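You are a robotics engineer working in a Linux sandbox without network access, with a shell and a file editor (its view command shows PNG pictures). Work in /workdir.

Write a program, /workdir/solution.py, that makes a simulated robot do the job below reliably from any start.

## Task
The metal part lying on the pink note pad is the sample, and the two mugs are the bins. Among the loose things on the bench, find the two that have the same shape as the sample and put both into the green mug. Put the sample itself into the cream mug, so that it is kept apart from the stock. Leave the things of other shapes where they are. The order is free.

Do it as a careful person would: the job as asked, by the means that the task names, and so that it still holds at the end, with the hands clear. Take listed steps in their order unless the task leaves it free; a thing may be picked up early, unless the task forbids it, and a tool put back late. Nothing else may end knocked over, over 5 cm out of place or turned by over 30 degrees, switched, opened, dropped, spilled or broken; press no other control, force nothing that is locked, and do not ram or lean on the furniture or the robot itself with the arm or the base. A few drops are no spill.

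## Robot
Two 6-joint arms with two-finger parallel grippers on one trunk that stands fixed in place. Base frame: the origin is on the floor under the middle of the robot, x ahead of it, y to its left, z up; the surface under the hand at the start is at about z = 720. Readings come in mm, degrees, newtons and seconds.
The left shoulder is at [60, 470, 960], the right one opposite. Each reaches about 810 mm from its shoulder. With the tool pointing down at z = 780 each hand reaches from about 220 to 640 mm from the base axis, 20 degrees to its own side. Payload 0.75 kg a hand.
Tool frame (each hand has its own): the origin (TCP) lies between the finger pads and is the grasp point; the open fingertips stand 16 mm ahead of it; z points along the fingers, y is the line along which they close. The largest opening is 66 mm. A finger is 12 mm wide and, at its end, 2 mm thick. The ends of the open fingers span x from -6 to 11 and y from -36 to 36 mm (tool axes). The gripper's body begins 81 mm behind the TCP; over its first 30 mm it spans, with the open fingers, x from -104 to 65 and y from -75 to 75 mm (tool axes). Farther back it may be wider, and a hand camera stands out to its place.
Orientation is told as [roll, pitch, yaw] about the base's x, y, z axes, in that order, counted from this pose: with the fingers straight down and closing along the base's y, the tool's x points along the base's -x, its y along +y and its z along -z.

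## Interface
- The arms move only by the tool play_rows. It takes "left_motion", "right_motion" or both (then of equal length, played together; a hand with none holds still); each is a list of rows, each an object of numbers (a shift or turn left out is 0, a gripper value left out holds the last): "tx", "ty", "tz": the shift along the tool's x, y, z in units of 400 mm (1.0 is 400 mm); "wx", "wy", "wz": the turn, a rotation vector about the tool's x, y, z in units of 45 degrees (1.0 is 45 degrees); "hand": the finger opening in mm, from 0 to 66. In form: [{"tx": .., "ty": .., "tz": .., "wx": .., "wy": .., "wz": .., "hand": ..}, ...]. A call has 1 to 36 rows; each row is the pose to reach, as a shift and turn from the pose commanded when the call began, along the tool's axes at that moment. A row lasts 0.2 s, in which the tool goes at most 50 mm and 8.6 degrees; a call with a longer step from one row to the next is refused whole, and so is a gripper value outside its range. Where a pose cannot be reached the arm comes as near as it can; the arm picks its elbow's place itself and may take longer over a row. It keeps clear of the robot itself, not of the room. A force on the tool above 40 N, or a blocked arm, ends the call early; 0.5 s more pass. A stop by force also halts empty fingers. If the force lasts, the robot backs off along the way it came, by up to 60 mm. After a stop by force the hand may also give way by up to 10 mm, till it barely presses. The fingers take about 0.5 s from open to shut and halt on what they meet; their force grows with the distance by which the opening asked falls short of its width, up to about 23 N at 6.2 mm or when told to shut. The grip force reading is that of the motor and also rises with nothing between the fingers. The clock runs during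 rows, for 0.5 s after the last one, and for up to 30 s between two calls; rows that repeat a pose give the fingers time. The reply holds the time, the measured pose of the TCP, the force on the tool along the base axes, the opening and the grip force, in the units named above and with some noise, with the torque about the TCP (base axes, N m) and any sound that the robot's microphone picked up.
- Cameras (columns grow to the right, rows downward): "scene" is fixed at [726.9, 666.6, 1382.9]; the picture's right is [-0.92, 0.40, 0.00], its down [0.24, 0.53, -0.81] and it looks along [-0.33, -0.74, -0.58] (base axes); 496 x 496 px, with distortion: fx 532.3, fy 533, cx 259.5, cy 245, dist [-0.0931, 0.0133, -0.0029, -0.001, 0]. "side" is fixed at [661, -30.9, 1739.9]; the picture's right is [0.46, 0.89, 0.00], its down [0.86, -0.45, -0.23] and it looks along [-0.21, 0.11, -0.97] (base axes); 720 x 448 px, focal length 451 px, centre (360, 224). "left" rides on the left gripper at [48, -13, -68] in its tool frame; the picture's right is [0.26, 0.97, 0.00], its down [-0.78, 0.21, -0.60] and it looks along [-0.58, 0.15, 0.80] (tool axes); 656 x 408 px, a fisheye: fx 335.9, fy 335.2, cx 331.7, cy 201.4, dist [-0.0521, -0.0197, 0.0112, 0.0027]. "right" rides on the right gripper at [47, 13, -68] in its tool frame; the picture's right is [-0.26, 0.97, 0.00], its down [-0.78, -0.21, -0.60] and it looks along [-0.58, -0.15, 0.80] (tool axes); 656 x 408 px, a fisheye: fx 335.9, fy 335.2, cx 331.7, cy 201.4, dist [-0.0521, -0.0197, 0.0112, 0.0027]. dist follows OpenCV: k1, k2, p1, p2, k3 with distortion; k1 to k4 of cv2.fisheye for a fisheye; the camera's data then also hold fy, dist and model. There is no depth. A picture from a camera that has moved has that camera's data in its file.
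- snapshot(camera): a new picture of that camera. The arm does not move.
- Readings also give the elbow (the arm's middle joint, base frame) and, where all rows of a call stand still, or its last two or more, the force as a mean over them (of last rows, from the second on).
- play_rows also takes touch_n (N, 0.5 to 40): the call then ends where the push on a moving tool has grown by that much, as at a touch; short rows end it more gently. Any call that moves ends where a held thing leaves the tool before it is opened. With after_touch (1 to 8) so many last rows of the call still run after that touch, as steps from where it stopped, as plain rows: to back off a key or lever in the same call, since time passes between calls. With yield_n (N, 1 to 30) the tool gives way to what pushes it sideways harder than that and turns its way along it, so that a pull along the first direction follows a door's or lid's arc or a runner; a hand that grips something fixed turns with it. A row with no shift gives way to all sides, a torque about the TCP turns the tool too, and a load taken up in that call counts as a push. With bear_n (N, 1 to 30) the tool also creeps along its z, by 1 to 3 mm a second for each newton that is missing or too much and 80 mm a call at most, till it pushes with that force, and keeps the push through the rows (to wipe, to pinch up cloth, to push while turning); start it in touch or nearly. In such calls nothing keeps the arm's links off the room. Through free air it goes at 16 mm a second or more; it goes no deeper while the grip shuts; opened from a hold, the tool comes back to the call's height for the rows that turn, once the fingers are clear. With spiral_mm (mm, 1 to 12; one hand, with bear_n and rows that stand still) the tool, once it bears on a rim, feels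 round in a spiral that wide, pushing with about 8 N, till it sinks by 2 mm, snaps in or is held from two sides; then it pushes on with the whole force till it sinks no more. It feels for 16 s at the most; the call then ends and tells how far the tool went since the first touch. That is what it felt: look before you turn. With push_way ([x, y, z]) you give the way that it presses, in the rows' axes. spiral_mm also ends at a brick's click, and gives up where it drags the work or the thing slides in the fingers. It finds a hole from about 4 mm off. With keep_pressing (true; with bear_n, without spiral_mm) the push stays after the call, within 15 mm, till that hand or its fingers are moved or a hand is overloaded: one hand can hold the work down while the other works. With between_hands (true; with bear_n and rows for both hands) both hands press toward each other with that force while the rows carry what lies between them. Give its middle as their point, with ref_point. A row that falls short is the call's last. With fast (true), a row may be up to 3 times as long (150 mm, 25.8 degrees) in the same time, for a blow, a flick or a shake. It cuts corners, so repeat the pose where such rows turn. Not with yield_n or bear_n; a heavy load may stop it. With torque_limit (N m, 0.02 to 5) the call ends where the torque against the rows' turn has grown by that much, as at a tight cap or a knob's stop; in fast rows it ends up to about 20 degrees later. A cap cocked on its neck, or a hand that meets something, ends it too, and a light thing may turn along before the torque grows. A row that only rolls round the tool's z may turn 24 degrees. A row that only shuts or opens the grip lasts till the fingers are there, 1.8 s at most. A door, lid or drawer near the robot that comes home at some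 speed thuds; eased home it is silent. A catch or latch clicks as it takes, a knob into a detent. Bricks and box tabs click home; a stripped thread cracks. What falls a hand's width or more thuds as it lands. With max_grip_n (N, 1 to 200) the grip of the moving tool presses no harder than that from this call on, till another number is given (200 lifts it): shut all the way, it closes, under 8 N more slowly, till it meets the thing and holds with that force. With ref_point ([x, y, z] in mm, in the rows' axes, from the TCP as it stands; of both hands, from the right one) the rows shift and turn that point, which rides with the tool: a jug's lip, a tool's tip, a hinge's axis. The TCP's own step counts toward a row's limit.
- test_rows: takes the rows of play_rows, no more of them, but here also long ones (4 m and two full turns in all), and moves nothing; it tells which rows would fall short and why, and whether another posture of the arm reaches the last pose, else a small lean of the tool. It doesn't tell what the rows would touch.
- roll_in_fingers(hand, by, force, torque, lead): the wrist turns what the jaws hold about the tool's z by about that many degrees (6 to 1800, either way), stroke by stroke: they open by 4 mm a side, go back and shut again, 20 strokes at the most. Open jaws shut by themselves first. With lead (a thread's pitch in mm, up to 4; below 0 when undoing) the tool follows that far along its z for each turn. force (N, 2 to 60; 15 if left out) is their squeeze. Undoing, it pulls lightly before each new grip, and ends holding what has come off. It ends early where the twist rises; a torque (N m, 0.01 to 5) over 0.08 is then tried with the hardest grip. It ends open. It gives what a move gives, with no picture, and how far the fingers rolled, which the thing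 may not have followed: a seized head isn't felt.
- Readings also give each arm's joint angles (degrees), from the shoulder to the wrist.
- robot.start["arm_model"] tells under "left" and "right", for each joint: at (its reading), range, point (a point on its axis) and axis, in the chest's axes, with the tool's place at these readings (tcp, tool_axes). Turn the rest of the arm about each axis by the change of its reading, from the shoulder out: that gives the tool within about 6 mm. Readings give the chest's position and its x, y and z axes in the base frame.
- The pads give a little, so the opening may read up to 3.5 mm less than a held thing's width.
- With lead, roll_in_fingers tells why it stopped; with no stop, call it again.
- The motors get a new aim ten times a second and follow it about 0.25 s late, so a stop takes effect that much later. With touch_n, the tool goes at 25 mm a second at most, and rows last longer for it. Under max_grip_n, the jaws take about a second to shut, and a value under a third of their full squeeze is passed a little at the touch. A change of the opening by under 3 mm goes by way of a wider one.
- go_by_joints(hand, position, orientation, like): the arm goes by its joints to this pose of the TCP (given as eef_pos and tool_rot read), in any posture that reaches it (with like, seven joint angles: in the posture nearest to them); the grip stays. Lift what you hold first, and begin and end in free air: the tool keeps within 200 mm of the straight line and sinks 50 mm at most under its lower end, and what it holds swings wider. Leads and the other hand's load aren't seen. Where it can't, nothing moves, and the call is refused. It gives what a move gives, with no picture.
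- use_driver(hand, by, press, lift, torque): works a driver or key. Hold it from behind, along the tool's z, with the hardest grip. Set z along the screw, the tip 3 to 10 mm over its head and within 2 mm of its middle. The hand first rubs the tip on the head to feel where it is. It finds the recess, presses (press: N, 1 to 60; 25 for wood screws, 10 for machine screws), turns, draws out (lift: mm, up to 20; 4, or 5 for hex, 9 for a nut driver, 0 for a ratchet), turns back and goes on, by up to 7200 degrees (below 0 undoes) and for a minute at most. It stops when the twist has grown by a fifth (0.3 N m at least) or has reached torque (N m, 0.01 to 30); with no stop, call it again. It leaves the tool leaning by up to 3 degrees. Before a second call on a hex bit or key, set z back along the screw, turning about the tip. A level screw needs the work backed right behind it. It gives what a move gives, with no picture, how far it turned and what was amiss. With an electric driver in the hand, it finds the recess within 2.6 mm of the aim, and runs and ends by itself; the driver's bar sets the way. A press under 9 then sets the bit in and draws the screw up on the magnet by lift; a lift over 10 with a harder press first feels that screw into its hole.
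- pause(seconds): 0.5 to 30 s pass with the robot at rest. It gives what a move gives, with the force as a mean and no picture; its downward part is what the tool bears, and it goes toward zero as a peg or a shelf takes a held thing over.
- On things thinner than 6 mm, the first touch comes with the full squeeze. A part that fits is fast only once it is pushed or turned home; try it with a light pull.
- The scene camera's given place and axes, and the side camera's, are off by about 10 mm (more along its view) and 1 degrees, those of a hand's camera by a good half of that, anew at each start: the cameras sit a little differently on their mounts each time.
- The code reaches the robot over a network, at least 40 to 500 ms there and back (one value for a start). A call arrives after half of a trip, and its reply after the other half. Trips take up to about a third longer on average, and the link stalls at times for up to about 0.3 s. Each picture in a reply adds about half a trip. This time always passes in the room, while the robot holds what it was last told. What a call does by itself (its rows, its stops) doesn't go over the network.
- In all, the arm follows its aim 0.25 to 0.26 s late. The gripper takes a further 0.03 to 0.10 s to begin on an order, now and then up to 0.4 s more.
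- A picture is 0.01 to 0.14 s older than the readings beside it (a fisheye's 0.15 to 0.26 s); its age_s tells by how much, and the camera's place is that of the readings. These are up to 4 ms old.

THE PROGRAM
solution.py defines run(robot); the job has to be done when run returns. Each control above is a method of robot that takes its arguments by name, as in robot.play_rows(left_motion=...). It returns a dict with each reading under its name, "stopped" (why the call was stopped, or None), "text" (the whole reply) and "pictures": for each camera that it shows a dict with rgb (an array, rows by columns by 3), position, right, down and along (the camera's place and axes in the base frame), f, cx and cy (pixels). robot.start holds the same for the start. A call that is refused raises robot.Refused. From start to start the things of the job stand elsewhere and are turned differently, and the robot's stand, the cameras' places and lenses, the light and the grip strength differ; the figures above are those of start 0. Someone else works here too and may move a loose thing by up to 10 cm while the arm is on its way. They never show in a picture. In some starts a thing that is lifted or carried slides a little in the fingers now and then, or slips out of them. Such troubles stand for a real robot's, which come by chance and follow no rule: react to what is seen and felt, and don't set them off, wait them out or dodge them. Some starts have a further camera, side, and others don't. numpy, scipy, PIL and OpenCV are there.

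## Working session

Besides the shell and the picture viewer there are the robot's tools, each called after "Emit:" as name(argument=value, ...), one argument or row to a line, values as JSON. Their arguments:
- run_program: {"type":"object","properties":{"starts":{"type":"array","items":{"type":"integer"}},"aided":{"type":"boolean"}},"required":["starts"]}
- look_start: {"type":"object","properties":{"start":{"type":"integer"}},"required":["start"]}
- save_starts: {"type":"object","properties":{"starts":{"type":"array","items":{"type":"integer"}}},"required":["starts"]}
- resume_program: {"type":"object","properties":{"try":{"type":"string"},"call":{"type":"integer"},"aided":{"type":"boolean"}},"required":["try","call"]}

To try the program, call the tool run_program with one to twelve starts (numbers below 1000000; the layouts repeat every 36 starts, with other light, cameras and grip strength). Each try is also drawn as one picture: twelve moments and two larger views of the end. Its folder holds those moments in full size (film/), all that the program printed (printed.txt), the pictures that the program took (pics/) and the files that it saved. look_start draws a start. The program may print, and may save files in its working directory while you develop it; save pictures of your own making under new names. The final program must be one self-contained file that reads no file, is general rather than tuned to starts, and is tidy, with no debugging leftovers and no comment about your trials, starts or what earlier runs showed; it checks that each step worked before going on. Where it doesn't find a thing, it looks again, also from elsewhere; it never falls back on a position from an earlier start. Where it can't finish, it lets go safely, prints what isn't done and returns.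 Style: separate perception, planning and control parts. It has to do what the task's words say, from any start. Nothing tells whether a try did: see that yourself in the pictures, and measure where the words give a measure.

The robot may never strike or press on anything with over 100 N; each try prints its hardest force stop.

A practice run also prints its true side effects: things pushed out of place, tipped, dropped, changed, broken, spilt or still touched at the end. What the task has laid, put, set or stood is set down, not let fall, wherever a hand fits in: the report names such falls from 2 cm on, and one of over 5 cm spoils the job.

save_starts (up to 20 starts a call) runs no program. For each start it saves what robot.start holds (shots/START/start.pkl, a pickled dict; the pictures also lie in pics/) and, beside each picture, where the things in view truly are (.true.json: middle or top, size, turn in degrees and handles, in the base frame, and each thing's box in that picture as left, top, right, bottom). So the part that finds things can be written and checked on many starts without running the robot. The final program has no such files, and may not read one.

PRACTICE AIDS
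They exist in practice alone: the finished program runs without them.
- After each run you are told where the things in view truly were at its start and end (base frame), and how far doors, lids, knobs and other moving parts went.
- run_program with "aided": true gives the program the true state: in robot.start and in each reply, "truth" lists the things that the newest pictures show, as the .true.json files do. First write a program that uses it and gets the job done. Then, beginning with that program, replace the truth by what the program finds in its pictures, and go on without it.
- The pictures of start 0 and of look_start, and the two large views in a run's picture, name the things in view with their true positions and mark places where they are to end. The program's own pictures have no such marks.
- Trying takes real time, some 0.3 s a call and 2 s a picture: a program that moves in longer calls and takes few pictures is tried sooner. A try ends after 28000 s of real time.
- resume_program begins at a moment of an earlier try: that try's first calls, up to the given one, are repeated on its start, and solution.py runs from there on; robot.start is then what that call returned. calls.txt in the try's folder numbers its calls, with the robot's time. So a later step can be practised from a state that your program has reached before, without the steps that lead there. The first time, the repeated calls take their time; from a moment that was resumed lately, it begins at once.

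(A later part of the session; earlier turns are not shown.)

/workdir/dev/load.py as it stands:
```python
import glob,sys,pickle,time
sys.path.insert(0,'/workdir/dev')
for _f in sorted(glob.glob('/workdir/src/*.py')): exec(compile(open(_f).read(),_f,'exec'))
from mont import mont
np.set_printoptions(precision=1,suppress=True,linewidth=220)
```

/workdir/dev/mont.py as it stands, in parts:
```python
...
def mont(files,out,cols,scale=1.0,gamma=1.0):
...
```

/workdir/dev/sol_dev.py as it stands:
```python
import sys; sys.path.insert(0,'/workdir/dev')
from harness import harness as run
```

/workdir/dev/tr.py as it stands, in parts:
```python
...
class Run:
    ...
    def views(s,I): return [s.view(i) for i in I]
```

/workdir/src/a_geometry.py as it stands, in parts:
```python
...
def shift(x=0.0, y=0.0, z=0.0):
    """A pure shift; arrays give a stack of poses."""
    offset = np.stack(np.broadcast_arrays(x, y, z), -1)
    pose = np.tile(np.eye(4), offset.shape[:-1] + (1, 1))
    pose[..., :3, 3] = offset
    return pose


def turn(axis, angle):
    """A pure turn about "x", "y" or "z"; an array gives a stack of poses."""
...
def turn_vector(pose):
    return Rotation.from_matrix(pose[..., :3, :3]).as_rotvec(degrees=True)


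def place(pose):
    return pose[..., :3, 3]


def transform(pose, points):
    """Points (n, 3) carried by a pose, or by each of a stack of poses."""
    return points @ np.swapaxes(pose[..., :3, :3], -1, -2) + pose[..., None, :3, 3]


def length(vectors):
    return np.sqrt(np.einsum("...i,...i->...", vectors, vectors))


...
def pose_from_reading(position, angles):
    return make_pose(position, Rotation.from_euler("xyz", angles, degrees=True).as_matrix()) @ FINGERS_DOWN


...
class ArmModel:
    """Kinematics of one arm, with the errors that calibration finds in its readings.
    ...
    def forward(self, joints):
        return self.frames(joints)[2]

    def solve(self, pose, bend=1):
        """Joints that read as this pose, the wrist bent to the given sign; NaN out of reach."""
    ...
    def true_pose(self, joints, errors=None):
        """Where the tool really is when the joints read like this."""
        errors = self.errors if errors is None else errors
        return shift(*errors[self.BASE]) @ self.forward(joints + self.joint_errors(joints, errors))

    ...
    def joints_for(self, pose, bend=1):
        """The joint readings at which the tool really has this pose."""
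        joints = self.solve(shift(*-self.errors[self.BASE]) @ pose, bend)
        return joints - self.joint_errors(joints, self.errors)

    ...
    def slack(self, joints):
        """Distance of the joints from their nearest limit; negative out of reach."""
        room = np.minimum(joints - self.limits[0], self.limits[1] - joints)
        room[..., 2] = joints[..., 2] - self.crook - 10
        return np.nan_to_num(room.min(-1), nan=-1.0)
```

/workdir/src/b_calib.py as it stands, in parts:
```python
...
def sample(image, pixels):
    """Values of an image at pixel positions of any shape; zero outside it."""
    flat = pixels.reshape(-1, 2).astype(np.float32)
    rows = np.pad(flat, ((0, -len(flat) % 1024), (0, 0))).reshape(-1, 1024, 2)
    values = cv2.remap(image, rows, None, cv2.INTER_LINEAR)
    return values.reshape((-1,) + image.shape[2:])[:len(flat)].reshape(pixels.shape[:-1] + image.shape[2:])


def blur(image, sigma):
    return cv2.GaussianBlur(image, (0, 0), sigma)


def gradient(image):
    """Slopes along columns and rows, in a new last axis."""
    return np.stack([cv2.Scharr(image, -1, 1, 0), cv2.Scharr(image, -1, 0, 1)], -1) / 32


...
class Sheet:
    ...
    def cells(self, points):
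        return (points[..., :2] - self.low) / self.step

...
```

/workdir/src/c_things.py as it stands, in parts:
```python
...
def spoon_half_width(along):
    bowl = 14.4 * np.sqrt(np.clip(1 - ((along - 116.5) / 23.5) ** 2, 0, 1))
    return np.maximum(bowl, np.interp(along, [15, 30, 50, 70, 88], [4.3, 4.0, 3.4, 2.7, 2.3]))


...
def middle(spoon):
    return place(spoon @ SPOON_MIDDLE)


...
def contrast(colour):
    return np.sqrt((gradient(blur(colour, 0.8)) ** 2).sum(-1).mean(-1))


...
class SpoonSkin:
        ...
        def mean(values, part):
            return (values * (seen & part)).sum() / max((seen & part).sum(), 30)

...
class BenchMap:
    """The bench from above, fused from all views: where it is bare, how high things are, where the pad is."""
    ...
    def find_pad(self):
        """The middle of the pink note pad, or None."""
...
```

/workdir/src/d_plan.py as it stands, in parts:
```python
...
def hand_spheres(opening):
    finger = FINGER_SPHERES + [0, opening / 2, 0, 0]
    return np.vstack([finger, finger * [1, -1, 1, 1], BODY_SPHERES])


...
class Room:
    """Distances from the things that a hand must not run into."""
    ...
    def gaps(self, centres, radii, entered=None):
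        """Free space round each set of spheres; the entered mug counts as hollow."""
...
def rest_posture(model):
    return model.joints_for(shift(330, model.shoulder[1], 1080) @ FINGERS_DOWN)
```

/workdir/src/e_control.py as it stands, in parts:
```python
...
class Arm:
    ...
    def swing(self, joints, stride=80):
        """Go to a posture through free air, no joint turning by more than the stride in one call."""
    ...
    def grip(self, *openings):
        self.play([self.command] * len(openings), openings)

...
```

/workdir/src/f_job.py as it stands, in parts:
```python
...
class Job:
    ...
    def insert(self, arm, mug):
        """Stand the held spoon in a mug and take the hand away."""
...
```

View /tmp/a.png

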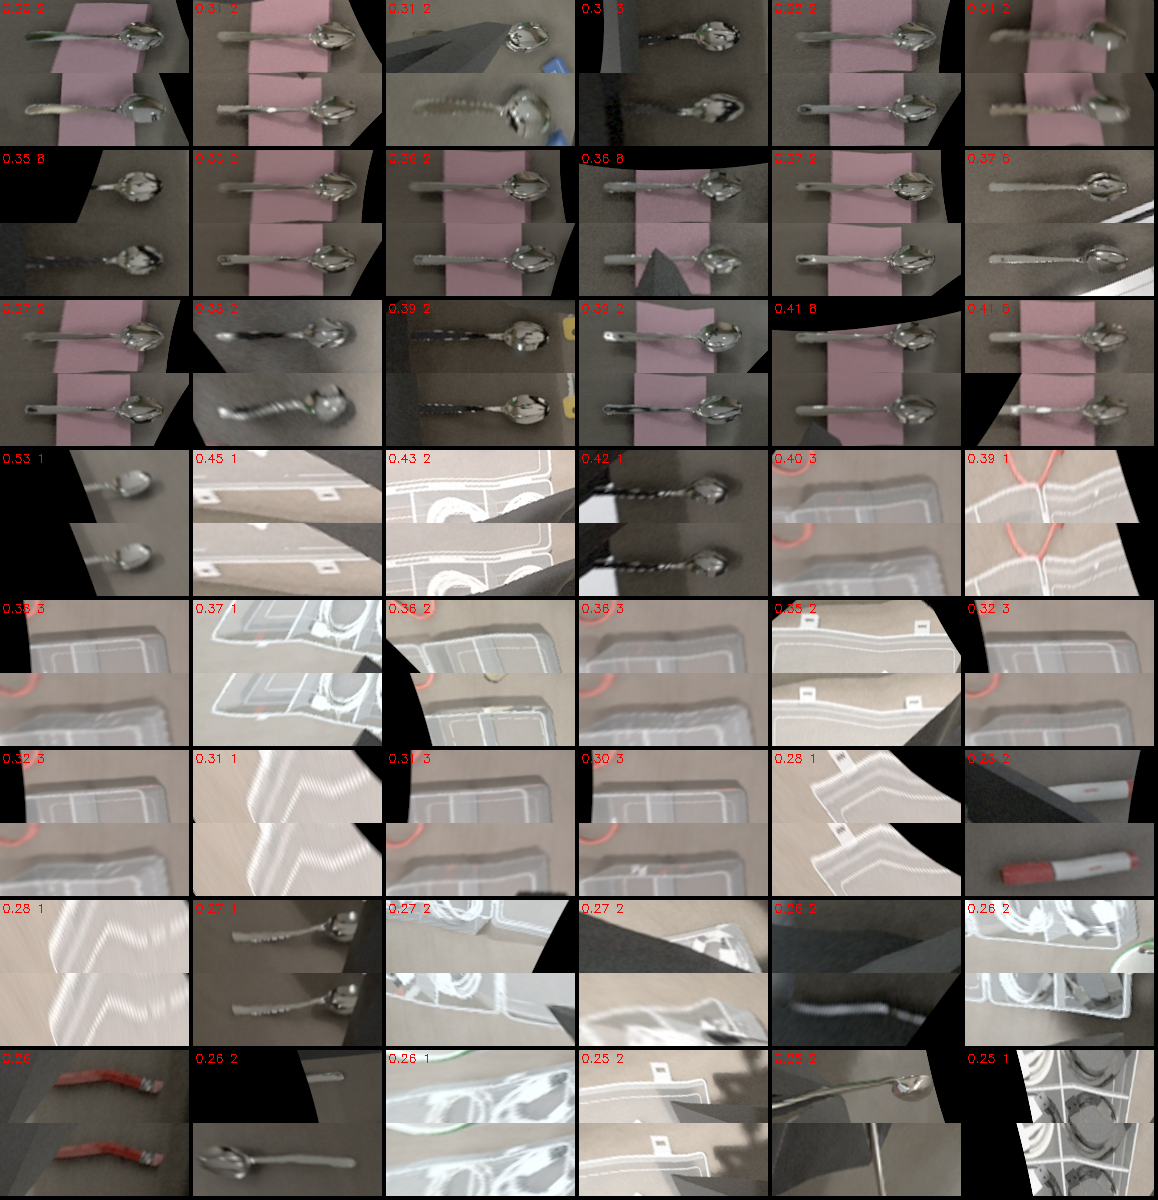

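```bash
cd /workdir/dev && cat > t_feat.py <<'E'
from tr import *
D=[o for f in sorted(glob.glob('set_*.pkl')) for o in pickle.load(open(f,'rb'))]
x,y=np.meshgrid(np.arange(-24,165.),np.arange(-36,37.))
body=(abs(y)<=spoon_half_width(x))&(x>=0)&(x<=140);dist=ndimage.distance_transform_edt(~body);bowl=body&(x>93);ring=(dist>5)&(dist<12)&(x>93)
def feats(o):
    F=[]
    for rgb,seen in zip(o['rgb'],o['seen']):
        if seen[bowl].mean()<.7 or seen[ring].mean()<.3: continue
        g=np.log(rgb.astype(np.float32)+12).mean(-1);G=gradient(blur(g,1.))
        b=g[bowl&seen];r=g[ring&seen];lo,me,hi=np.percentile(b,[7,50,93]);gr=np.median(r)
        v=G[bowl&seen];e=np.sqrt(np.linalg.eigvalsh(v.T@v/len(v)));v=G[ring&seen];er=np.median(length(v))
        F.append([hi-lo,gr-lo,e[0]*10,e[0]/e[1],np.log(e[0]/er),np.log((hi-lo)/np.ptp(np.percentile(r,[20,80])+[0,.01]))])
    return np.r_[np.mean(F,0) if F else np.zeros(6),len(F),o['like'],o['flaws'],o['sup']]
X=np.array([feats(o) for o in D]);ok=np.array([o['ok'] for o in D]);np.set_printoptions(precision=2)
if __name__=='__main__':
  for k,n in enumerate('range dark weak iso snr snr2 n like flaws handle bowl end beyond beside'.split()):
    print('%-7s'%n,np.percentile(X[ok,k],[0,2,10,50,90,100]),np.percentile(X[~ok&(X[:,6]>0),k],[0,10,50,90,96,98,100]))
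E
python3 t_feat.py
```

```text
range   [0.98 1.03 1.06 1.18 1.68 2.15] [0.03 0.44 0.72 1.29 1.41 1.67 1.99]
dark    [0.18 0.24 0.31 0.49 0.72 0.96] [-0.37  0.05  0.28  0.73  0.91  1.08  1.32]
weak    [0.57 0.62 0.68 0.85 1.2  1.36] [0.01 0.18 0.4  0.58 0.69 0.78 0.91]
iso     [0.51 0.52 0.59 0.74 0.84 0.94] [0.08 0.25 0.58 0.81 0.87 0.88 0.95]
snr     [1.13 1.15 1.26 1.54 1.94 2.23] [-1.65  0.27  1.16  1.95  2.15  2.23  2.57]
snr2    [0.38 0.51 0.77 1.58 2.23 2.55] [-0.21  0.25  1.03  2.07  2.32  2.38  2.91]
n       [1. 1. 2. 2. 8. 8.] [1. 1. 2. 3. 5. 7. 8.]
like    [0.3  0.31 0.36 0.48 0.58 0.79] [0.08 0.09 0.13 0.25 0.33 0.39 0.53]
flaws   [0.25 0.27 0.3  0.41 0.59 0.79] [0.28 0.63 0.97 1.12 1.17 1.2  1.26]
handle  [0.22 0.33 0.48 0.64 0.85 0.94] [0.04 0.19 0.43 0.71 0.79 0.84 0.94]
bowl    [0.28 0.29 0.34 0.46 0.57 0.71] [0.04 0.14 0.3  0.48 0.54 0.59 0.64]
end     [-0.16 -0.06  0.11  0.42  0.66  0.89] [-0.57 -0.16  0.    0.39  0.6   0.68  0.83]
beyond  [-0.41 -0.08 -0.04 -0.01  0.01  0.34] [-0.44 -0.08  0.    0.14  0.28  0.34  0.66]
beside  [-0.03 -0.02  0.01  0.08  0.14  0.22] [-0.13 -0.03  0.01  0.11  0.18  0.21  0.43]
```

```bash
cd /workdir/dev && python3 - <<'E'
from t_feat import *
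for name,s in dict(a=X[:,7]*np.clip(X[:,2]/.8,0,1),b=X[:,7]*np.clip(X[:,2]/.7,0,1)*np.clip(X[:,1]/.3,0,1),c=X[:,7]*np.clip(X[:,2]/.7,0,1)*np.clip(X[:,0]/1.1,0,1),d=X[:,7]*np.clip(X[:,2]/.4-.7,0,1)).items():
    print(name,np.sort(s[ok])[:8],-np.sort(-s[~ok])[:20])
def tile(i):
    o=D[i];im=np.vstack([gam(o['rgb'][i%len(o['rgb'])]) for i in (0,1)]);cv2.putText(im,'%.2f %d %s'%(s[i],X[i,6],middle(o['pose']).astype(int)),(2,12),0,.4,(0,255,255));return np.pad(im,((0,4),(0,4),(0,0)))
mont([tile(i) for i in np.argsort(-s*~ok)[:18]],'/tmp/a.png',6)
E
```

```text
a [0.24 0.28 0.31 0.31 0.31 0.31 0.32 0.32] [0.48 0.42 0.27 0.22 0.22 0.22 0.21 0.19 0.18 0.18 0.17 0.17 0.17 0.16 0.15 0.15 0.15 0.15 0.15 0.14]
b [0.27 0.28 0.29 0.3  0.31 0.31 0.31 0.32] [0.53 0.42 0.27 0.25 0.25 0.22 0.22 0.21 0.21 0.2  0.19 0.18 0.17 0.16 0.16 0.16 0.16 0.16 0.16 0.16]
c [0.27 0.3  0.31 0.31 0.31 0.32 0.35 0.35] [0.53 0.42 0.27 0.25 0.25 0.22 0.22 0.2  0.19 0.19 0.18 0.16 0.16 0.16 0.16 0.15 0.15 0.15 0.15 0.14]
d [0.24 0.3  0.31 0.31 0.31 0.32 0.35 0.36] [0.53 0.42 0.27 0.25 0.25 0.22 0.22 0.21 0.2  0.18 0.17 0.16 0.16 0.16 0.15 0.15 0.15 0.15 0.14 0.14]
```

View /tmp/a.png

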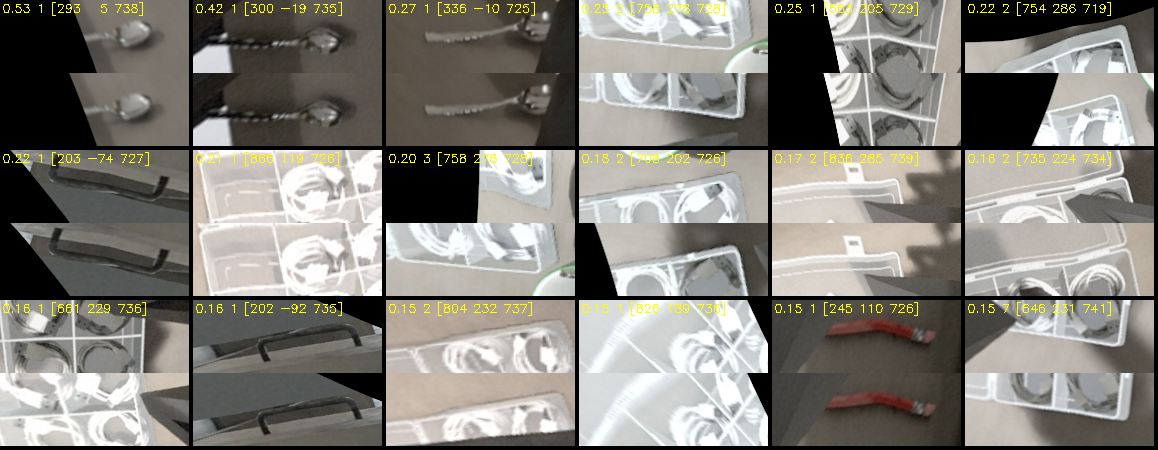

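```bash
cd /workdir/dev && python3 - <<'E'
from t_feat import *
B={};ims=[]
for r in sorted({o['run'] for o in D}):
    R=Run(r);c=[c for c in R.calls if c[0]=='find_spoons'][0];b=B[r]=BenchMap(R.views(c[1]),c[3])
    ims.append(np.dstack([b.covered*120,b.covered*120,(b.relief-740)*1.9]).astype(np.uint8))
pickle.dump(B,open('benches.pk','wb'))
def more(o):
    b=B[o['run']];P=transform(o['pose'],LYING_SPOON.points[:52]);cov=cv2.dilate(b.covered,np.ones((5,5)))
    cov=1-sample(1-cov.astype(np.float32),b.sheet.cells(P));cov[length(P-b.find_pad())<60]=0
    wide=(dist>5)&(dist<22);col=np.log(o['rgb'].astype(np.float32)+12);busy=np.array([contrast(blur(c,.7)) for c in col])
    return cov.mean(),(busy[o['seen']&wide]>.04).mean(),np.percentile(busy[o['seen']&wide],65)/np.median(busy[o['seen']&bowl])
Y=np.array([more(o) for o in D]);s=X[:,7]*np.clip(X[:,2]/.7,0,1);hard=~ok&(s>.12)
for k in range(3): print(np.percentile(Y[ok,k],[0,50,90,98,100]),np.percentile(Y[hard,k],[0,5,10,20,30,50,90]),hard.sum())
for i in np.argsort(-s*~ok)[:24]: print('%.2f'%s[i],Y[i],X[i,[8,9,10,11]],middle(D[i]['pose']).astype(int))
print()
for i in np.argsort(s+~ok)[:8]: print('%.2f'%s[i],Y[i],X[i,[8,9,10,11]],middle(D[i]['pose']).astype(int))
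mont(ims,'/tmp/a.png',7,.55)
E
```

```text
[0.   0.   0.   0.02 0.05] [0.   0.04 0.17 0.75 0.81 0.9  1.  ] 50
[0.01 0.07 0.16 0.19 0.22] [0.   0.08 0.1  0.12 0.13 0.17 0.32] 50
[0.09 0.15 0.22 0.27 0.29] [0.11 0.21 0.22 0.26 0.28 0.34 0.61] 50
0.53 [0.01 0.05 0.11] [0.36 0.46 0.61 0.  ] [293   5 738]
0.42 [0.02 0.15 0.24] [0.32 0.41 0.54 0.52] [300 -19 735]
0.27 [0.06 0.06 0.12] [ 0.95  0.6   0.64 -0.07] [336 -10 725]
0.25 [0.98 0.29 0.34] [ 0.75  0.44  0.37 -0.03] [758 278 728]
0.25 [0.98 0.47 0.69] [0.78 0.71 0.22 0.  ] [663 205 729]
0.22 [0.69 0.27 0.36] [0.71 0.32 0.32 0.  ] [754 286 719]
0.22 [0.94 0.22 0.31] [0.97 0.6  0.43 0.  ] [203 -74 727]
0.21 [0.99 0.27 0.42] [ 0.77  0.43  0.34 -0.12] [758 278 728]
0.21 [1.   0.27 0.39] [0.69 0.33 0.28 0.01] [866 119 726]
0.20 [0.89 0.15 0.2 ] [0.66 0.63 0.41 0.47] [725 120 725]
0.20 [1.   0.18 0.22] [ 0.6   0.54  0.23 -0.15] [836 285 739]
0.19 [0.79 0.11 0.22] [0.89 0.84 0.35 0.  ] [245 110 726]
0.18 [0.95 0.26 0.34] [0.84 0.5  0.22 0.01] [708 202 726]
0.18 [0.94 0.12 0.31] [ 0.42  0.65  0.24 -0.53] [842  32 720]
0.18 [0.97 0.28 0.39] [ 0.8   0.44  0.31 -0.09] [735 224 734]
0.17 [1.   0.1  0.33] [ 0.47  0.74  0.32 -0.45] [1001  196  724]
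0.17 [0.96 0.2  0.27] [ 0.73  0.34  0.28 -0.05] [804 232 737]
0.17 [0.95 0.13 0.44] [ 0.48  0.57  0.34 -0.33] [843  31 721]
0.16 [0.92 0.38 0.65] [0.87 0.33 0.45 0.  ] [725 208 723]
0.16 [0.86 0.27 0.36] [0.9  0.37 0.36 0.01] [202 -92 735]
0.16 [0.8  0.21 0.22] [0.76 0.35 0.31 0.01] [789 230 738]
0.16 [0.8  0.51 0.98] [ 0.98  0.41  0.34 -0.33] [661 229 736]
0.16 [1.   0.23 0.38] [0.88 0.36 0.33 0.23] [826 189 736]
0.16 [0.9  0.12 0.26] [ 0.93  0.57  0.46 -0.06] [448 275 734]

0.27 [0.   0.11 0.27] [0.79 0.62 0.5  0.36] [ 503 -164  736]
0.30 [0.   0.15 0.22] [0.69 0.59 0.31 0.31] [ 397 -168  732]
0.31 [0.   0.18 0.19] [0.6  0.52 0.28 0.48] [ 398 -218  734]
0.31 [0.   0.1  0.16] [0.64 0.5  0.35 0.2 ] [400 -32 725]
0.31 [0.02 0.09 0.15] [0.32 0.22 0.54 0.82] [207  33 732]
0.32 [0.   0.18 0.2 ] [0.51 0.44 0.29 0.31] [ 543 -223  733]
0.35 [0.   0.09 0.19] [0.33 0.26 0.58 0.16] [207  31 726]
0.35 [0.   0.15 0.28] [0.51 0.6  0.32 0.6 ] [ 542 -223  735]
```

View /tmp/a.png

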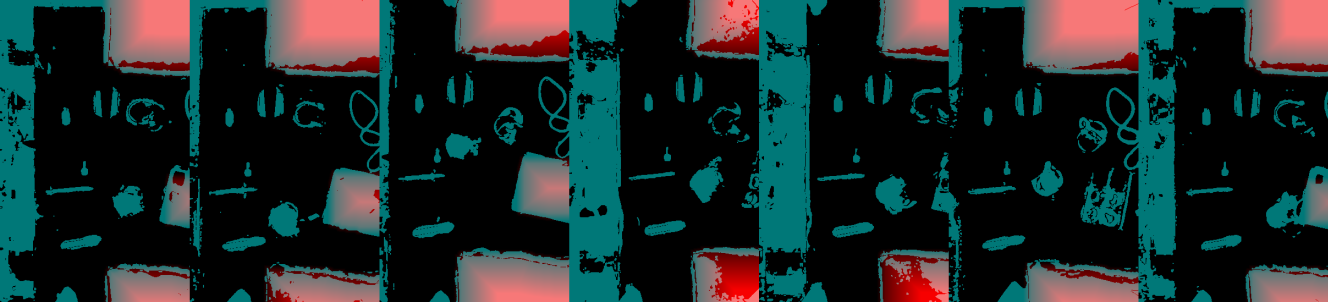

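```bash
cd /workdir && cat > solution.py <<'E'
import sys; sys.path.insert(0,'/workdir/dev')
from tr import *
def run(robot):
    r=robot.start;P=pose_from_reading(r['left_eef_pos'],r['left_tool_rot']);print(r['left_eef_pos'],r['left_tool_rot'],r['left_joint angles'])
    rows=[dict(zip(('tx','ty','tz'),(P[2,:3]*-k/400).tolist())) for k in (10,20,30,40,50)]
    t=robot.test_rows(left_motion=rows);print({k:v for k,v in t.items() if k not in('pictures','truth')})
    t=robot.play_rows(left_motion=rows[:4]);print(t['text'][:700]);print(t.keys())
E
```

```text
(no output)
```

Emit:
resume_program(
  try="010_start9",
  call=248,
)

```text
start 9: the program ran to its end; ended at 307 s after 2 calls; force stops 0; side effects: none; picture: runs/012_start9/film.png
truly, at the start (base frame, mm): teaspoon middle [399.0, 265.0, 727.0], turned -22.0 degrees; mug middle [455.0, 119.0, 767.0], turned -95.0 degrees; teaspoon middle [227.0, 57.0, 727.0], turned 53.0 degrees; teaspoon middle [395.0, -170.0, 736.0], turned -90.0 degrees; mug middle [602.0, -40.0, 767.0], turned -122.0 degrees; sticky notes middle [395.0, -170.0, 725.0], turned -90.0 degrees; usb stick middle [245.0, -120.0, 724.0], turned -90.0 degrees; room key middle [315.0, 70.0, 721.0], turned -90.0 degrees; pencil middle [260.0, 150.0, 724.0], turned -5.0 degrees; marker pen middle [300.0, 340.0, 729.0], turned -10.0 degrees; front left coiled white cable wide plug middle [606.0, 239.0, 735.0], turned 36.0 degrees; coiled ivory cable small plug middle [618.0, 154.0, 732.0], turned -163.0 degrees
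truly, at the end (base frame, mm): teaspoon middle [399.0, 265.0, 727.0], turned -22.0 degrees; mug middle [455.0, 119.0, 767.0], turned -95.0 degrees; teaspoon middle [227.0, 57.0, 727.0], turned 53.0 degrees; teaspoon middle [620.0, -4.0, 792.0], turned -109.0 degrees; mug middle [602.0, -40.0, 767.0], turned -122.0 degrees; room key middle [315.0, 70.0, 721.0], turned -90.0 degrees; pencil middle [260.0, 150.0, 724.0], turned -5.0 degrees; usb stick middle [245.0, -120.0, 724.0], turned -90.0 degrees; sticky notes middle [407.0, -168.0, 725.0], turned -92.0 degrees; marker pen middle [300.0, 340.0, 729.0], turned -10.0 degrees; coiled ivory cable small plug middle [618.0, 154.0, 732.0], turned -163.0 degrees; front left coiled white cable wide plug middle [606.0, 239.0, 735.0], turned 36.0 degrees; coiled ivory cable middle [637.0, 176.0, 727.0]; front left coiled white cable middle [626.0, 238.0, 727.0]
truly, parts that move: right lamp switch turns from -7 (shut) to 7 (open) degrees: 7 at the start, 7 to 7 on the way, 7 at the end; left lamp switch turns from -7 (shut) to 7 (open) degrees: -7 at the start, -7 to -7 on the way, -7 at the end; fan speed dial turns from 0 (shut) to 240 (open) degrees: 0 at the start, 0 to 0 on the way, 0 at the end; organiser box lid turns from 0 (shut) to 200 (open) degrees: 188.4 at the start, 188.4 to 188.4 on the way, 188.4 at the end
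[216.8, 48.1, 778.0] [-7.5, -22.9, -126.0] [59.2, 35.3, 0.0, 99.0, 32.7, 48.6, -90.9]
{'stopped': None, 'text': "left hand would fall short: row 5 (row 5: the arm would meet the robot's body; short by 9.0 mm and 0.0 degrees; no clear posture reaches the last pose from here; it does with the tool turned by [8.0, 11.0, -6.0] degrees about the base axes)", 'left hand would fall short': "row 5 (row 5: the arm would meet the robot's body; short by 9.0 mm and 0.0 degrees; no clear posture reaches the last pose from here; it does with the tool turned by [8.0, 11.0, -6.0] degrees about the base axes)"}
time_s: 306.6
left_eef_pos: [219.6, 44.3, 754.4]
left_tool_rot: [-5.7, -23.5, -126.9]
left_force: [-3.5, 5.7, 5.8]
left_wrist_torque: [0.25, 0.26, -0.18]
left_gripper_width: 22.0
left_gripper_force: 0.0
left_joint angles: [59.2, 38.4, 0.0, 99.1, 35.1, 44.6, -94.7]
left_elbow: [179.0, 270.0, 1158.0]
right_eef_pos: [328.5, -458.4, 1086.7]
right_tool_rot: [6.1, -0.4, -2.8]
right_force: [4.6, 0.4, -1.8]
right_wrist_torque: [-0.04, -0.13, 0.0]
right_gripper_width: 65.7
right_gripper_force: 0.0
right_joint angles: [-2.1, -17.4, 0.0, 103.4, 6.1, 93.5, 1.0]
right_elbow: [27.2, -469.0, 1264.2]
left joints allow a turn about the tool's z of: [80.0, -270.0]
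chest position: [0.1, 0.0, 960.1]
chest axes:
dict_keys(['stopped', 'text', 'time_s', 'left_eef_pos', 'left_tool_rot', 'left_force', 'left_wrist_torque', 'left_gripper_width', 'left_gripper_force', 'left_joint angles', 'left_elbow', 'right_eef_pos', 'right_tool_rot', 'right_force', 'right_wrist_torque', 'right_gripper_width', 'right_gripper_force', 'right_joint angles', 'right_elbow', "left joints allow a turn about the tool's z of", 'chest position', 'chest axes', 'pictures'])
```

```bash
cd /workdir && cat dev/t_plat.py | head -20; cat > solution.py <<'E'
import sys,re; sys.path.insert(0,'/workdir/dev')
from tr import *
def run(robot):
    a=Arm(robot,'left');b=Arm(robot,'right');b.swing(rest_posture(b.model));rng=np.random.default_rng(1);out=[];t0=time.time()
    for yaw0 in (-170,-130,-90,-50,-10,30,70):
      q=a.model.joints_for(shift(300,100,900)@turn('z',yaw0)@FINGERS_DOWN)
      if a.model.slack(q)<2: continue
      a.swing(q)
      for op in (22,):
        a.grip(op,op)
        for k in range(45):
            t=rng.uniform(0,42);d=rng.uniform(0,360);z=rng.uniform(725,800) if k%4 else rng.uniform(790,850);y=rng.uniform(-50,250)
            O=turn('z',d)@turn('y',t)@turn('z',-d+yaw0+rng.uniform(-20,20))@FINGERS_DOWN
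            xs=np.arange(400,100,-1.);g=Room(None,[]).gaps(transform(shift(xs,y,z)@O,hand_spheres(op)[:,:3]),hand_spheres(op)[:,3]);x0=xs[np.argmax(g<0)]
            xs=x0+60-np.arange(34)*2.5;P=np.concatenate([[shift(xs[0],y,900)@O],shift(xs,y,z)@O])
            if a.model.slack(a.model.solve(P)).min()<3 or abs(a.model.solve(P)[:,4]).min()<12: continue
            rows=[dict(zip(("tx","ty","tz","wx","wy","wz"),np.r_[place(c)/400,turn_vector(c)/45].tolist())) for c in inverse(a.command)@P]
            try: txt=robot.test_rows(left_motion=rows)['text']
            except robot.Refused as e: print(e);continue
            out.append((P,op,txt))
    pickle.dump((robot.start,out),open('plat.pkl','wb'));print(len(out),time.time()-t0);print(out[0][2][:400])
E
```

```text
from load import *
s=15
d=pickle.load(open(f'/workdir/runs/004_start{s}/cal.pkl','rb'));L=d['log']
M=[ArmModel(d['start'],sd) for sd in SIDES];V=[]
for j,m in enumerate(M):
    v=[View(L[28*j+i]['pic'],m,m.exact_joints(L[28*j+i]['r']),66) for i in range(28)]
    m.mount,e=fit_mount(v);V+=v
for v in V:v.locate()
calibrate(M,V[::2],link_views(V[::2]))
for v in V:v.locate()
ims=[]
for v in V:
    P=np.array([[175,y,833] for y in np.arange(-500,500,10)]);u=v.project(P);n=sample(v.free,u).sum()
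    if n>35 and len(ims)<6:
        im=(255*(v.rgb[...,::-1]/255)**.55).astype(np.uint8).copy()
        for x,z,c in((175,833,(0,255,0)),(175,780,(0,0,255)),(200,720,(255,0,0))):
            for p in v.project(np.array([[x,y,z] for y in np.arange(-500,500,40)])): cv2.circle(im,tuple(p.round().astype(int)),1,c,-1)
        ims.append(im);print(place(v.pose))
mont(ims,'m1.png',2)
```

Emit:
run_program(
  starts=[9],
  aided=true,
)

```text
start 9: the program ran to its end; ended at 35 s after 303 calls; force stops 0; side effects: none; picture: runs/013_start9/film.png
truly, at the start (base frame, mm): teaspoon middle [399.0, 265.0, 727.0], turned -22.0 degrees; mug middle [455.0, 119.0, 767.0], turned -95.0 degrees; teaspoon middle [227.0, 57.0, 727.0], turned 53.0 degrees; teaspoon middle [395.0, -170.0, 736.0], turned -90.0 degrees; mug middle [602.0, -40.0, 767.0], turned -122.0 degrees; sticky notes middle [395.0, -170.0, 725.0], turned -90.0 degrees; usb stick middle [245.0, -120.0, 724.0], turned -90.0 degrees; room key middle [315.0, 70.0, 721.0], turned -90.0 degrees; pencil middle [260.0, 150.0, 724.0], turned -5.0 degrees; marker pen middle [300.0, 340.0, 729.0], turned -10.0 degrees; front left coiled white cable wide plug middle [606.0, 239.0, 735.0], turned 36.0 degrees; coiled ivory cable small plug middle [618.0, 154.0, 732.0], turned -163.0 degrees
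truly, at the end (base frame, mm): teaspoon middle [399.0, 265.0, 727.0], turned -22.0 degrees; mug middle [455.0, 119.0, 767.0], turned -95.0 degrees; teaspoon middle [227.0, 57.0, 727.0], turned 53.0 degrees; teaspoon middle [395.0, -170.0, 736.0], turned -90.0 degrees; mug middle [602.0, -40.0, 767.0], turned -122.0 degrees; room key middle [315.0, 70.0, 721.0], turned -90.0 degrees; pencil middle [260.0, 150.0, 724.0], turned -5.0 degrees; usb stick middle [245.0, -120.0, 724.0], turned -90.0 degrees; marker pen middle [300.0, 340.0, 729.0], turned -10.0 degrees; sticky notes middle [395.0, -170.0, 725.0], turned -90.0 degrees; coiled ivory cable small plug middle [618.0, 154.0, 732.0], turned -163.0 degrees; front left coiled white cable wide plug middle [606.0, 239.0, 735.0], turned 36.0 degrees; coiled ivory cable middle [637.0, 176.0, 727.0]; front left coiled white cable middle [626.0, 238.0, 727.0]; coiled ivory cable wide plug middle [658.0, 171.0, 735.0], turned -150.0 degrees; front left coiled white cable small plug middle [630.0, 261.0, 734.0], turned 56.0 degrees
286 158.2084743976593
left hand would fall short: row 27, 28, 29, 30, 31, 32, 33, 34, 35 (row 27: the arm would meet the robot's body; short by 4.0 mm and 0.0 degrees; no clear posture reaches the last pose from here)
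```

```bash
cd /workdir && cp dev/sol_dev.py solution.py; cd dev; cat > t_body.py <<'E'
from tr import *
import re
st,out=pickle.load(open('/workdir/runs/013_start9/plat.pkl','rb'));B=[];none=0;m=ArmModel(st,'left')
for P,op,t in out:
    g=re.search(r"\(row (\d+): the arm would meet the robot's body; short by ([\d.]+) mm and ([\d.]+)",t)
    if not g: none+=1;print(t[:100]) if none<4 else 0;continue
    k=int(g.group(1))
    if k<=2: print('early',k,g.group(2),place(P[1]));continue
    B.append(shift(x=float(g.group(2)))@P[k-1])
B=np.array(B);S=hand_spheres(22);C=transform(B,S[:,:3]);G=length(np.maximum(np.maximum(PLATFORM[0]-C,C-PLATFORM[1]),0))-S[:,3]
if __name__=='__main__':
  print(len(B),none)
  for k in np.unique(G.argmin(1)): s=G.argmin(1)==k;print(S[k],s.sum(),np.percentile(G[s].min(1),[0,10,50,90,100]))
  T=pose_from_reading([217,48,737.],[-7.5,-22.9,-126]);C=transform(T,S[:,:3]);print(length(np.maximum(np.maximum(PLATFORM[0]-C,C-PLATFORM[1]),0))-S[:,3])
  R=Run('10_9');m=R.M['left'];T2=m.true_pose(m.solve(T));print(place(T2),turn_vector(inverse(T)@T2));C=transform(T2,S[:,:3]);print(length(np.maximum(np.maximum(PLATFORM[0]-C,C-PLATFORM[1]),0))-S[:,3])
E
python3 t_body.py
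```

```text
left hand would fall short: row 2, 3, 4, 5, 6, 7, 8, 9, 10, 11, 12, 13, 14, 15, 16, 17, 18, 19, 20, 
every row is in reach
every row is in reach
271 15
[ 3.  12.5 12.   4. ] 3 [5.8 5.9 6.  6.2 6.3]
[ 1. 15.  0.  9.] 4 [1.8 2.1 3.8 5.2 5.3]
[  0.  19. -15.  14.] 7 [-3.5 -2.1  3.   4.6  5.2]
[ -1.  24. -35.  21.] 14 [-5.3 -2.9 -0.4  3.   3.6]
[  2.  30. -58.  26.] 18 [-12.9 -10.7   0.7   4.2  11.9]
[  3.  -12.5  12.    4. ] 11 [2.4 4.3 6.5 6.9 6.9]
[  1. -15.   0.   9.] 10 [0.9 1.9 3.1 4.8 5. ]
[  0. -19. -15.  14.] 12 [-2.7 -1.7  1.5  3.2  3.9]
[ -1. -24. -35.  21.] 37 [-6.  -2.1  1.6  5.1  8.2]
[  2. -30. -58.  26.] 36 [-8.6 -7.4  0.2  5.1  7.1]
[   0.  -45. -100.   32.] 33 [-3.3  1.7  6.6 11.7 12.3]
[   0.   45. -100.   32.] 21 [ 1.4  2.2  4.7  8.1 12.8]
[ -80.    0. -105.   34.] 27 [-10.   -6.3   2.3   7.5  10.5]
[ 48.   0. -84.  26.] 38 [-16.3 -12.7  -5.7  -0.2  10.5]
[63.9 55.6 51.3 50.7 59.5 48.9 35.2 22.5 13.6 13.2  8.5 78.  40.6 65.6 96.2 11.  33.5 69.9]
[223.6  40.7 739.5] [-2.1 -2.  -1.9]
[ 67.4  60.2  57.2  57.6  66.4  51.   38.3  27.1  19.2  18.3  12.8  84.9  46.2  70.6 100.1  20.   41.   73.9]
```

```bash
cd /workdir/dev; python3 - <<'E'
from t_body import *
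F0=np.array([[3, 1.5, 12, 5], [1, 4, 0, 9], [0, 8, -15, 13], [-8, 12, -35, 15],[8, 13, -35, 15], [-10, 18, -56, 18],[12, 19, -52, 20]],float)
P0=np.array([[0,56,-97,28],[0,20,-100,32],[-85,12,-100,26],[-45,12,-112,28]],float) # mirrored
C0=np.array([[48,-13,-84,22]],float)
x0=np.r_[F0.ravel(),P0.ravel(),C0.ravel()]
def sph(x):
    x=x.reshape(-1,4);f=x[:7]+[0,11,0,0];p=np.vstack([f,x[7:11]]);return np.vstack([p,p*[1,-1,1,1],x[11:],[[0,0,-155,38],[0,0,-200,42]]])
def gaps(x):
    S=sph(x);C=transform(B,S[:,:3]);return length(np.maximum(np.maximum(PLATFORM[0]-C,C-PLATFORM[1]),0))-S[:,3]
r=least_squares(lambda x:np.r_[gaps(x).min(1)-4,(x-x0)/5],x0,loss='soft_l1',f_scale=2)
print(np.percentile(gaps(x0).min(1),[0,5,25,50,75,95,100]),np.percentile(gaps(r.x).min(1),[0,5,25,50,75,95,100]));print(r.x.reshape(-1,4));print(np.bincount(gaps(r.x).argmin(1)))
E
```

```text
left hand would fall short: row 2, 3, 4, 5, 6, 7, 8, 9, 10, 11, 12, 13, 14, 15, 16, 17, 18, 19, 20, 
every row is in reach
every row is in reach
[-11.4  -6.   -2.5   0.2   3.4   6.6  10.4] [-2.3  1.3  3.3  4.   4.8  6.4  9.3]
[[   3.7   -3.    12.     6.9]
 [   1.8    1.    -4.9   11.1]
 [   1.3    2.   -19.5   16.6]
 [ -12.6   15.3  -30.9    7.3]
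 [   9.6   12.2  -31.2   10.4]
 [ -17.5   18.3  -51.2    9.7]
 [  18.5   19.1  -48.2    9. ]
 [  -1.6   54.4  -90.5   24.6]
 [   0.    20.  -100.    32. ]
 [ -86.1    6.4 -115.4   25.1]
 [ -45.    12.  -111.9   28.1]
 [  52.1  -11.3  -82.3   10.3]]
[ 6  5  7  1 10  1 20 28  0  2  0 17 11 15 11  7 20 21 45  0 17  1 26]
```

```bash
cd /workdir/dev; python3 - <<'E'
from tr import *
import re
X=[]
for r in '9_0 10_1 10_2 10_6 10_4 10_9 10_34'.split():
    R=Run(r);S=open(R.dir+'spy.txt').read().splitlines()
    for l in R.L:
        s=S[l['n']-3]
        if 'go_by_joints '+l['side'] in s:
            f=np.array(eval(re.findall(r'\[[-\d., ]+\]',s)[1]));m=R.M[l['side']];q=l['joints'];T=m.forward(q)
            J=np.array([np.r_[(place(m.forward(q+d))-place(T))/1000,np.radians(turn_vector(m.forward(q+d)@inverse(T)))]/np.radians(.01) for d in np.eye(6)*.01])
            X.append([q[2]-m.crook,abs(q[4]),length(f),*length(inverse(J)[:3].T)])
X=np.array(X)
for a in range(10,110,10):
    s=(X[:,0]>a)&(X[:,0]<=a+10)
    if s.any(): print('elbow',a,s.sum(),np.percentile(X[s,2],[50,90,100]))
for a in range(0,110,10):
    s=(X[:,1]>a)&(X[:,1]<=a+10)
    if s.any(): print('wrist',a,s.sum(),np.percentile(X[s,2],[50,90,100]))
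print(X[np.argsort(-X[:,2])[:8]])
E
grep -h "stopped" ../runs/010*/spy.txt | sed 's/(.t.,.*//' | grep -v "held thing" | cut -c1-60,150-260
```

```text
elbow 20 70 [30.9 34.7 37.5]
elbow 30 136 [27.6 31.7 37.8]
elbow 40 133 [25.6 29.4 33.7]
elbow 50 91 [22.6 25.9 28.1]
elbow 60 144 [20.  23.8 25.8]
elbow 70 165 [18.3 21.1 23.4]
elbow 80 63 [17.6 19.8 22.5]
elbow 90 59 [15.5 17.9 19.1]
elbow 100 42 [14.9 16.7 19.3]
wrist 20 22 [14.2 19.2 29.7]
wrist 30 71 [15.9 28.7 33.6]
wrist 40 42 [16.6 22.4 33.5]
wrist 50 79 [17.8 30.4 36.1]
wrist 60 98 [15.6 28.2 34.1]
wrist 70 189 [20.  26.5 37.8]
wrist 80 265 [21.  30.5 36. ]
wrist 90 132 [23.1 31.  34.2]
wrist 100 61 [24.8 29.6 35.3]
[[ 33.5  76.   37.8   1.8   5.9  11.5   0.3   6.    1.9]
 [ 24.9  71.9  37.5   1.7   7.8  15.3   0.6   7.8   2.3]
 [ 29.7  51.   36.1   1.8   6.6  12.9   4.4   4.4   7. ]
 [ 30.2  50.9  36.    1.8   6.5  12.7   4.4   4.3   6.9]
 [ 26.5  83.6  36.    1.7   7.3  14.4   0.4   6.5   4.1]
 [ 27.2  83.2  36.    1.7   7.2  14.    0.4   6.3   4. ]
 [ 21.   89.3  35.4   1.8   9.1  18.1   0.3   8.9   3.3]
 [ 28.5 102.7  35.3   1.7   6.9  13.4   0.6   6.9   1.9]]
73 play_rows right 106.5 stopped in row 7 (right hand): the 's line, as far along as the tool got [495.9, -139.7, 745.9] [10.3, 7.8, 0.1] 22.3 
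73 play_rows right 93.6 stopped in row 4 (right hand): the fs line, as far along as the tool got [542.1, -192.7, 748.3] [17.2, 10.4, -1.4] 22.0 
91 play_rows right 117.4 stopped in row 6 (right hand): the 's line, as far along as the tool got [547.4, -187.7, 746.4] [11.8, 6.9, 1.4] 22.3 
160 play_rows right 212.0 stopped in row 7 (right hand): thew's line, as far along as the tool got [378.3, -18.3, 736.7] [-0.7, -1.2, 0.6] 6.1 
334 play_rows left 412.1 stopped in row 4 (left hand): the fs line, as far along as the tool got [325.1, -1.0, 737.9] [1.8, -2.8, -1.7] 22.0 
353 play_rows left 436.5 stopped in row 7 (left hand): the fs line, as far along as the tool got [322.6, 5.4, 732.3] [6.4, -8.4, -1.0] 21.7 
441 go_by_joints left 553.4 stopped (left hand): the force o pose is now the measured one [628.5, 294.5, 860.1] [-34.2, 9.5, -2.0] 65.4 
```

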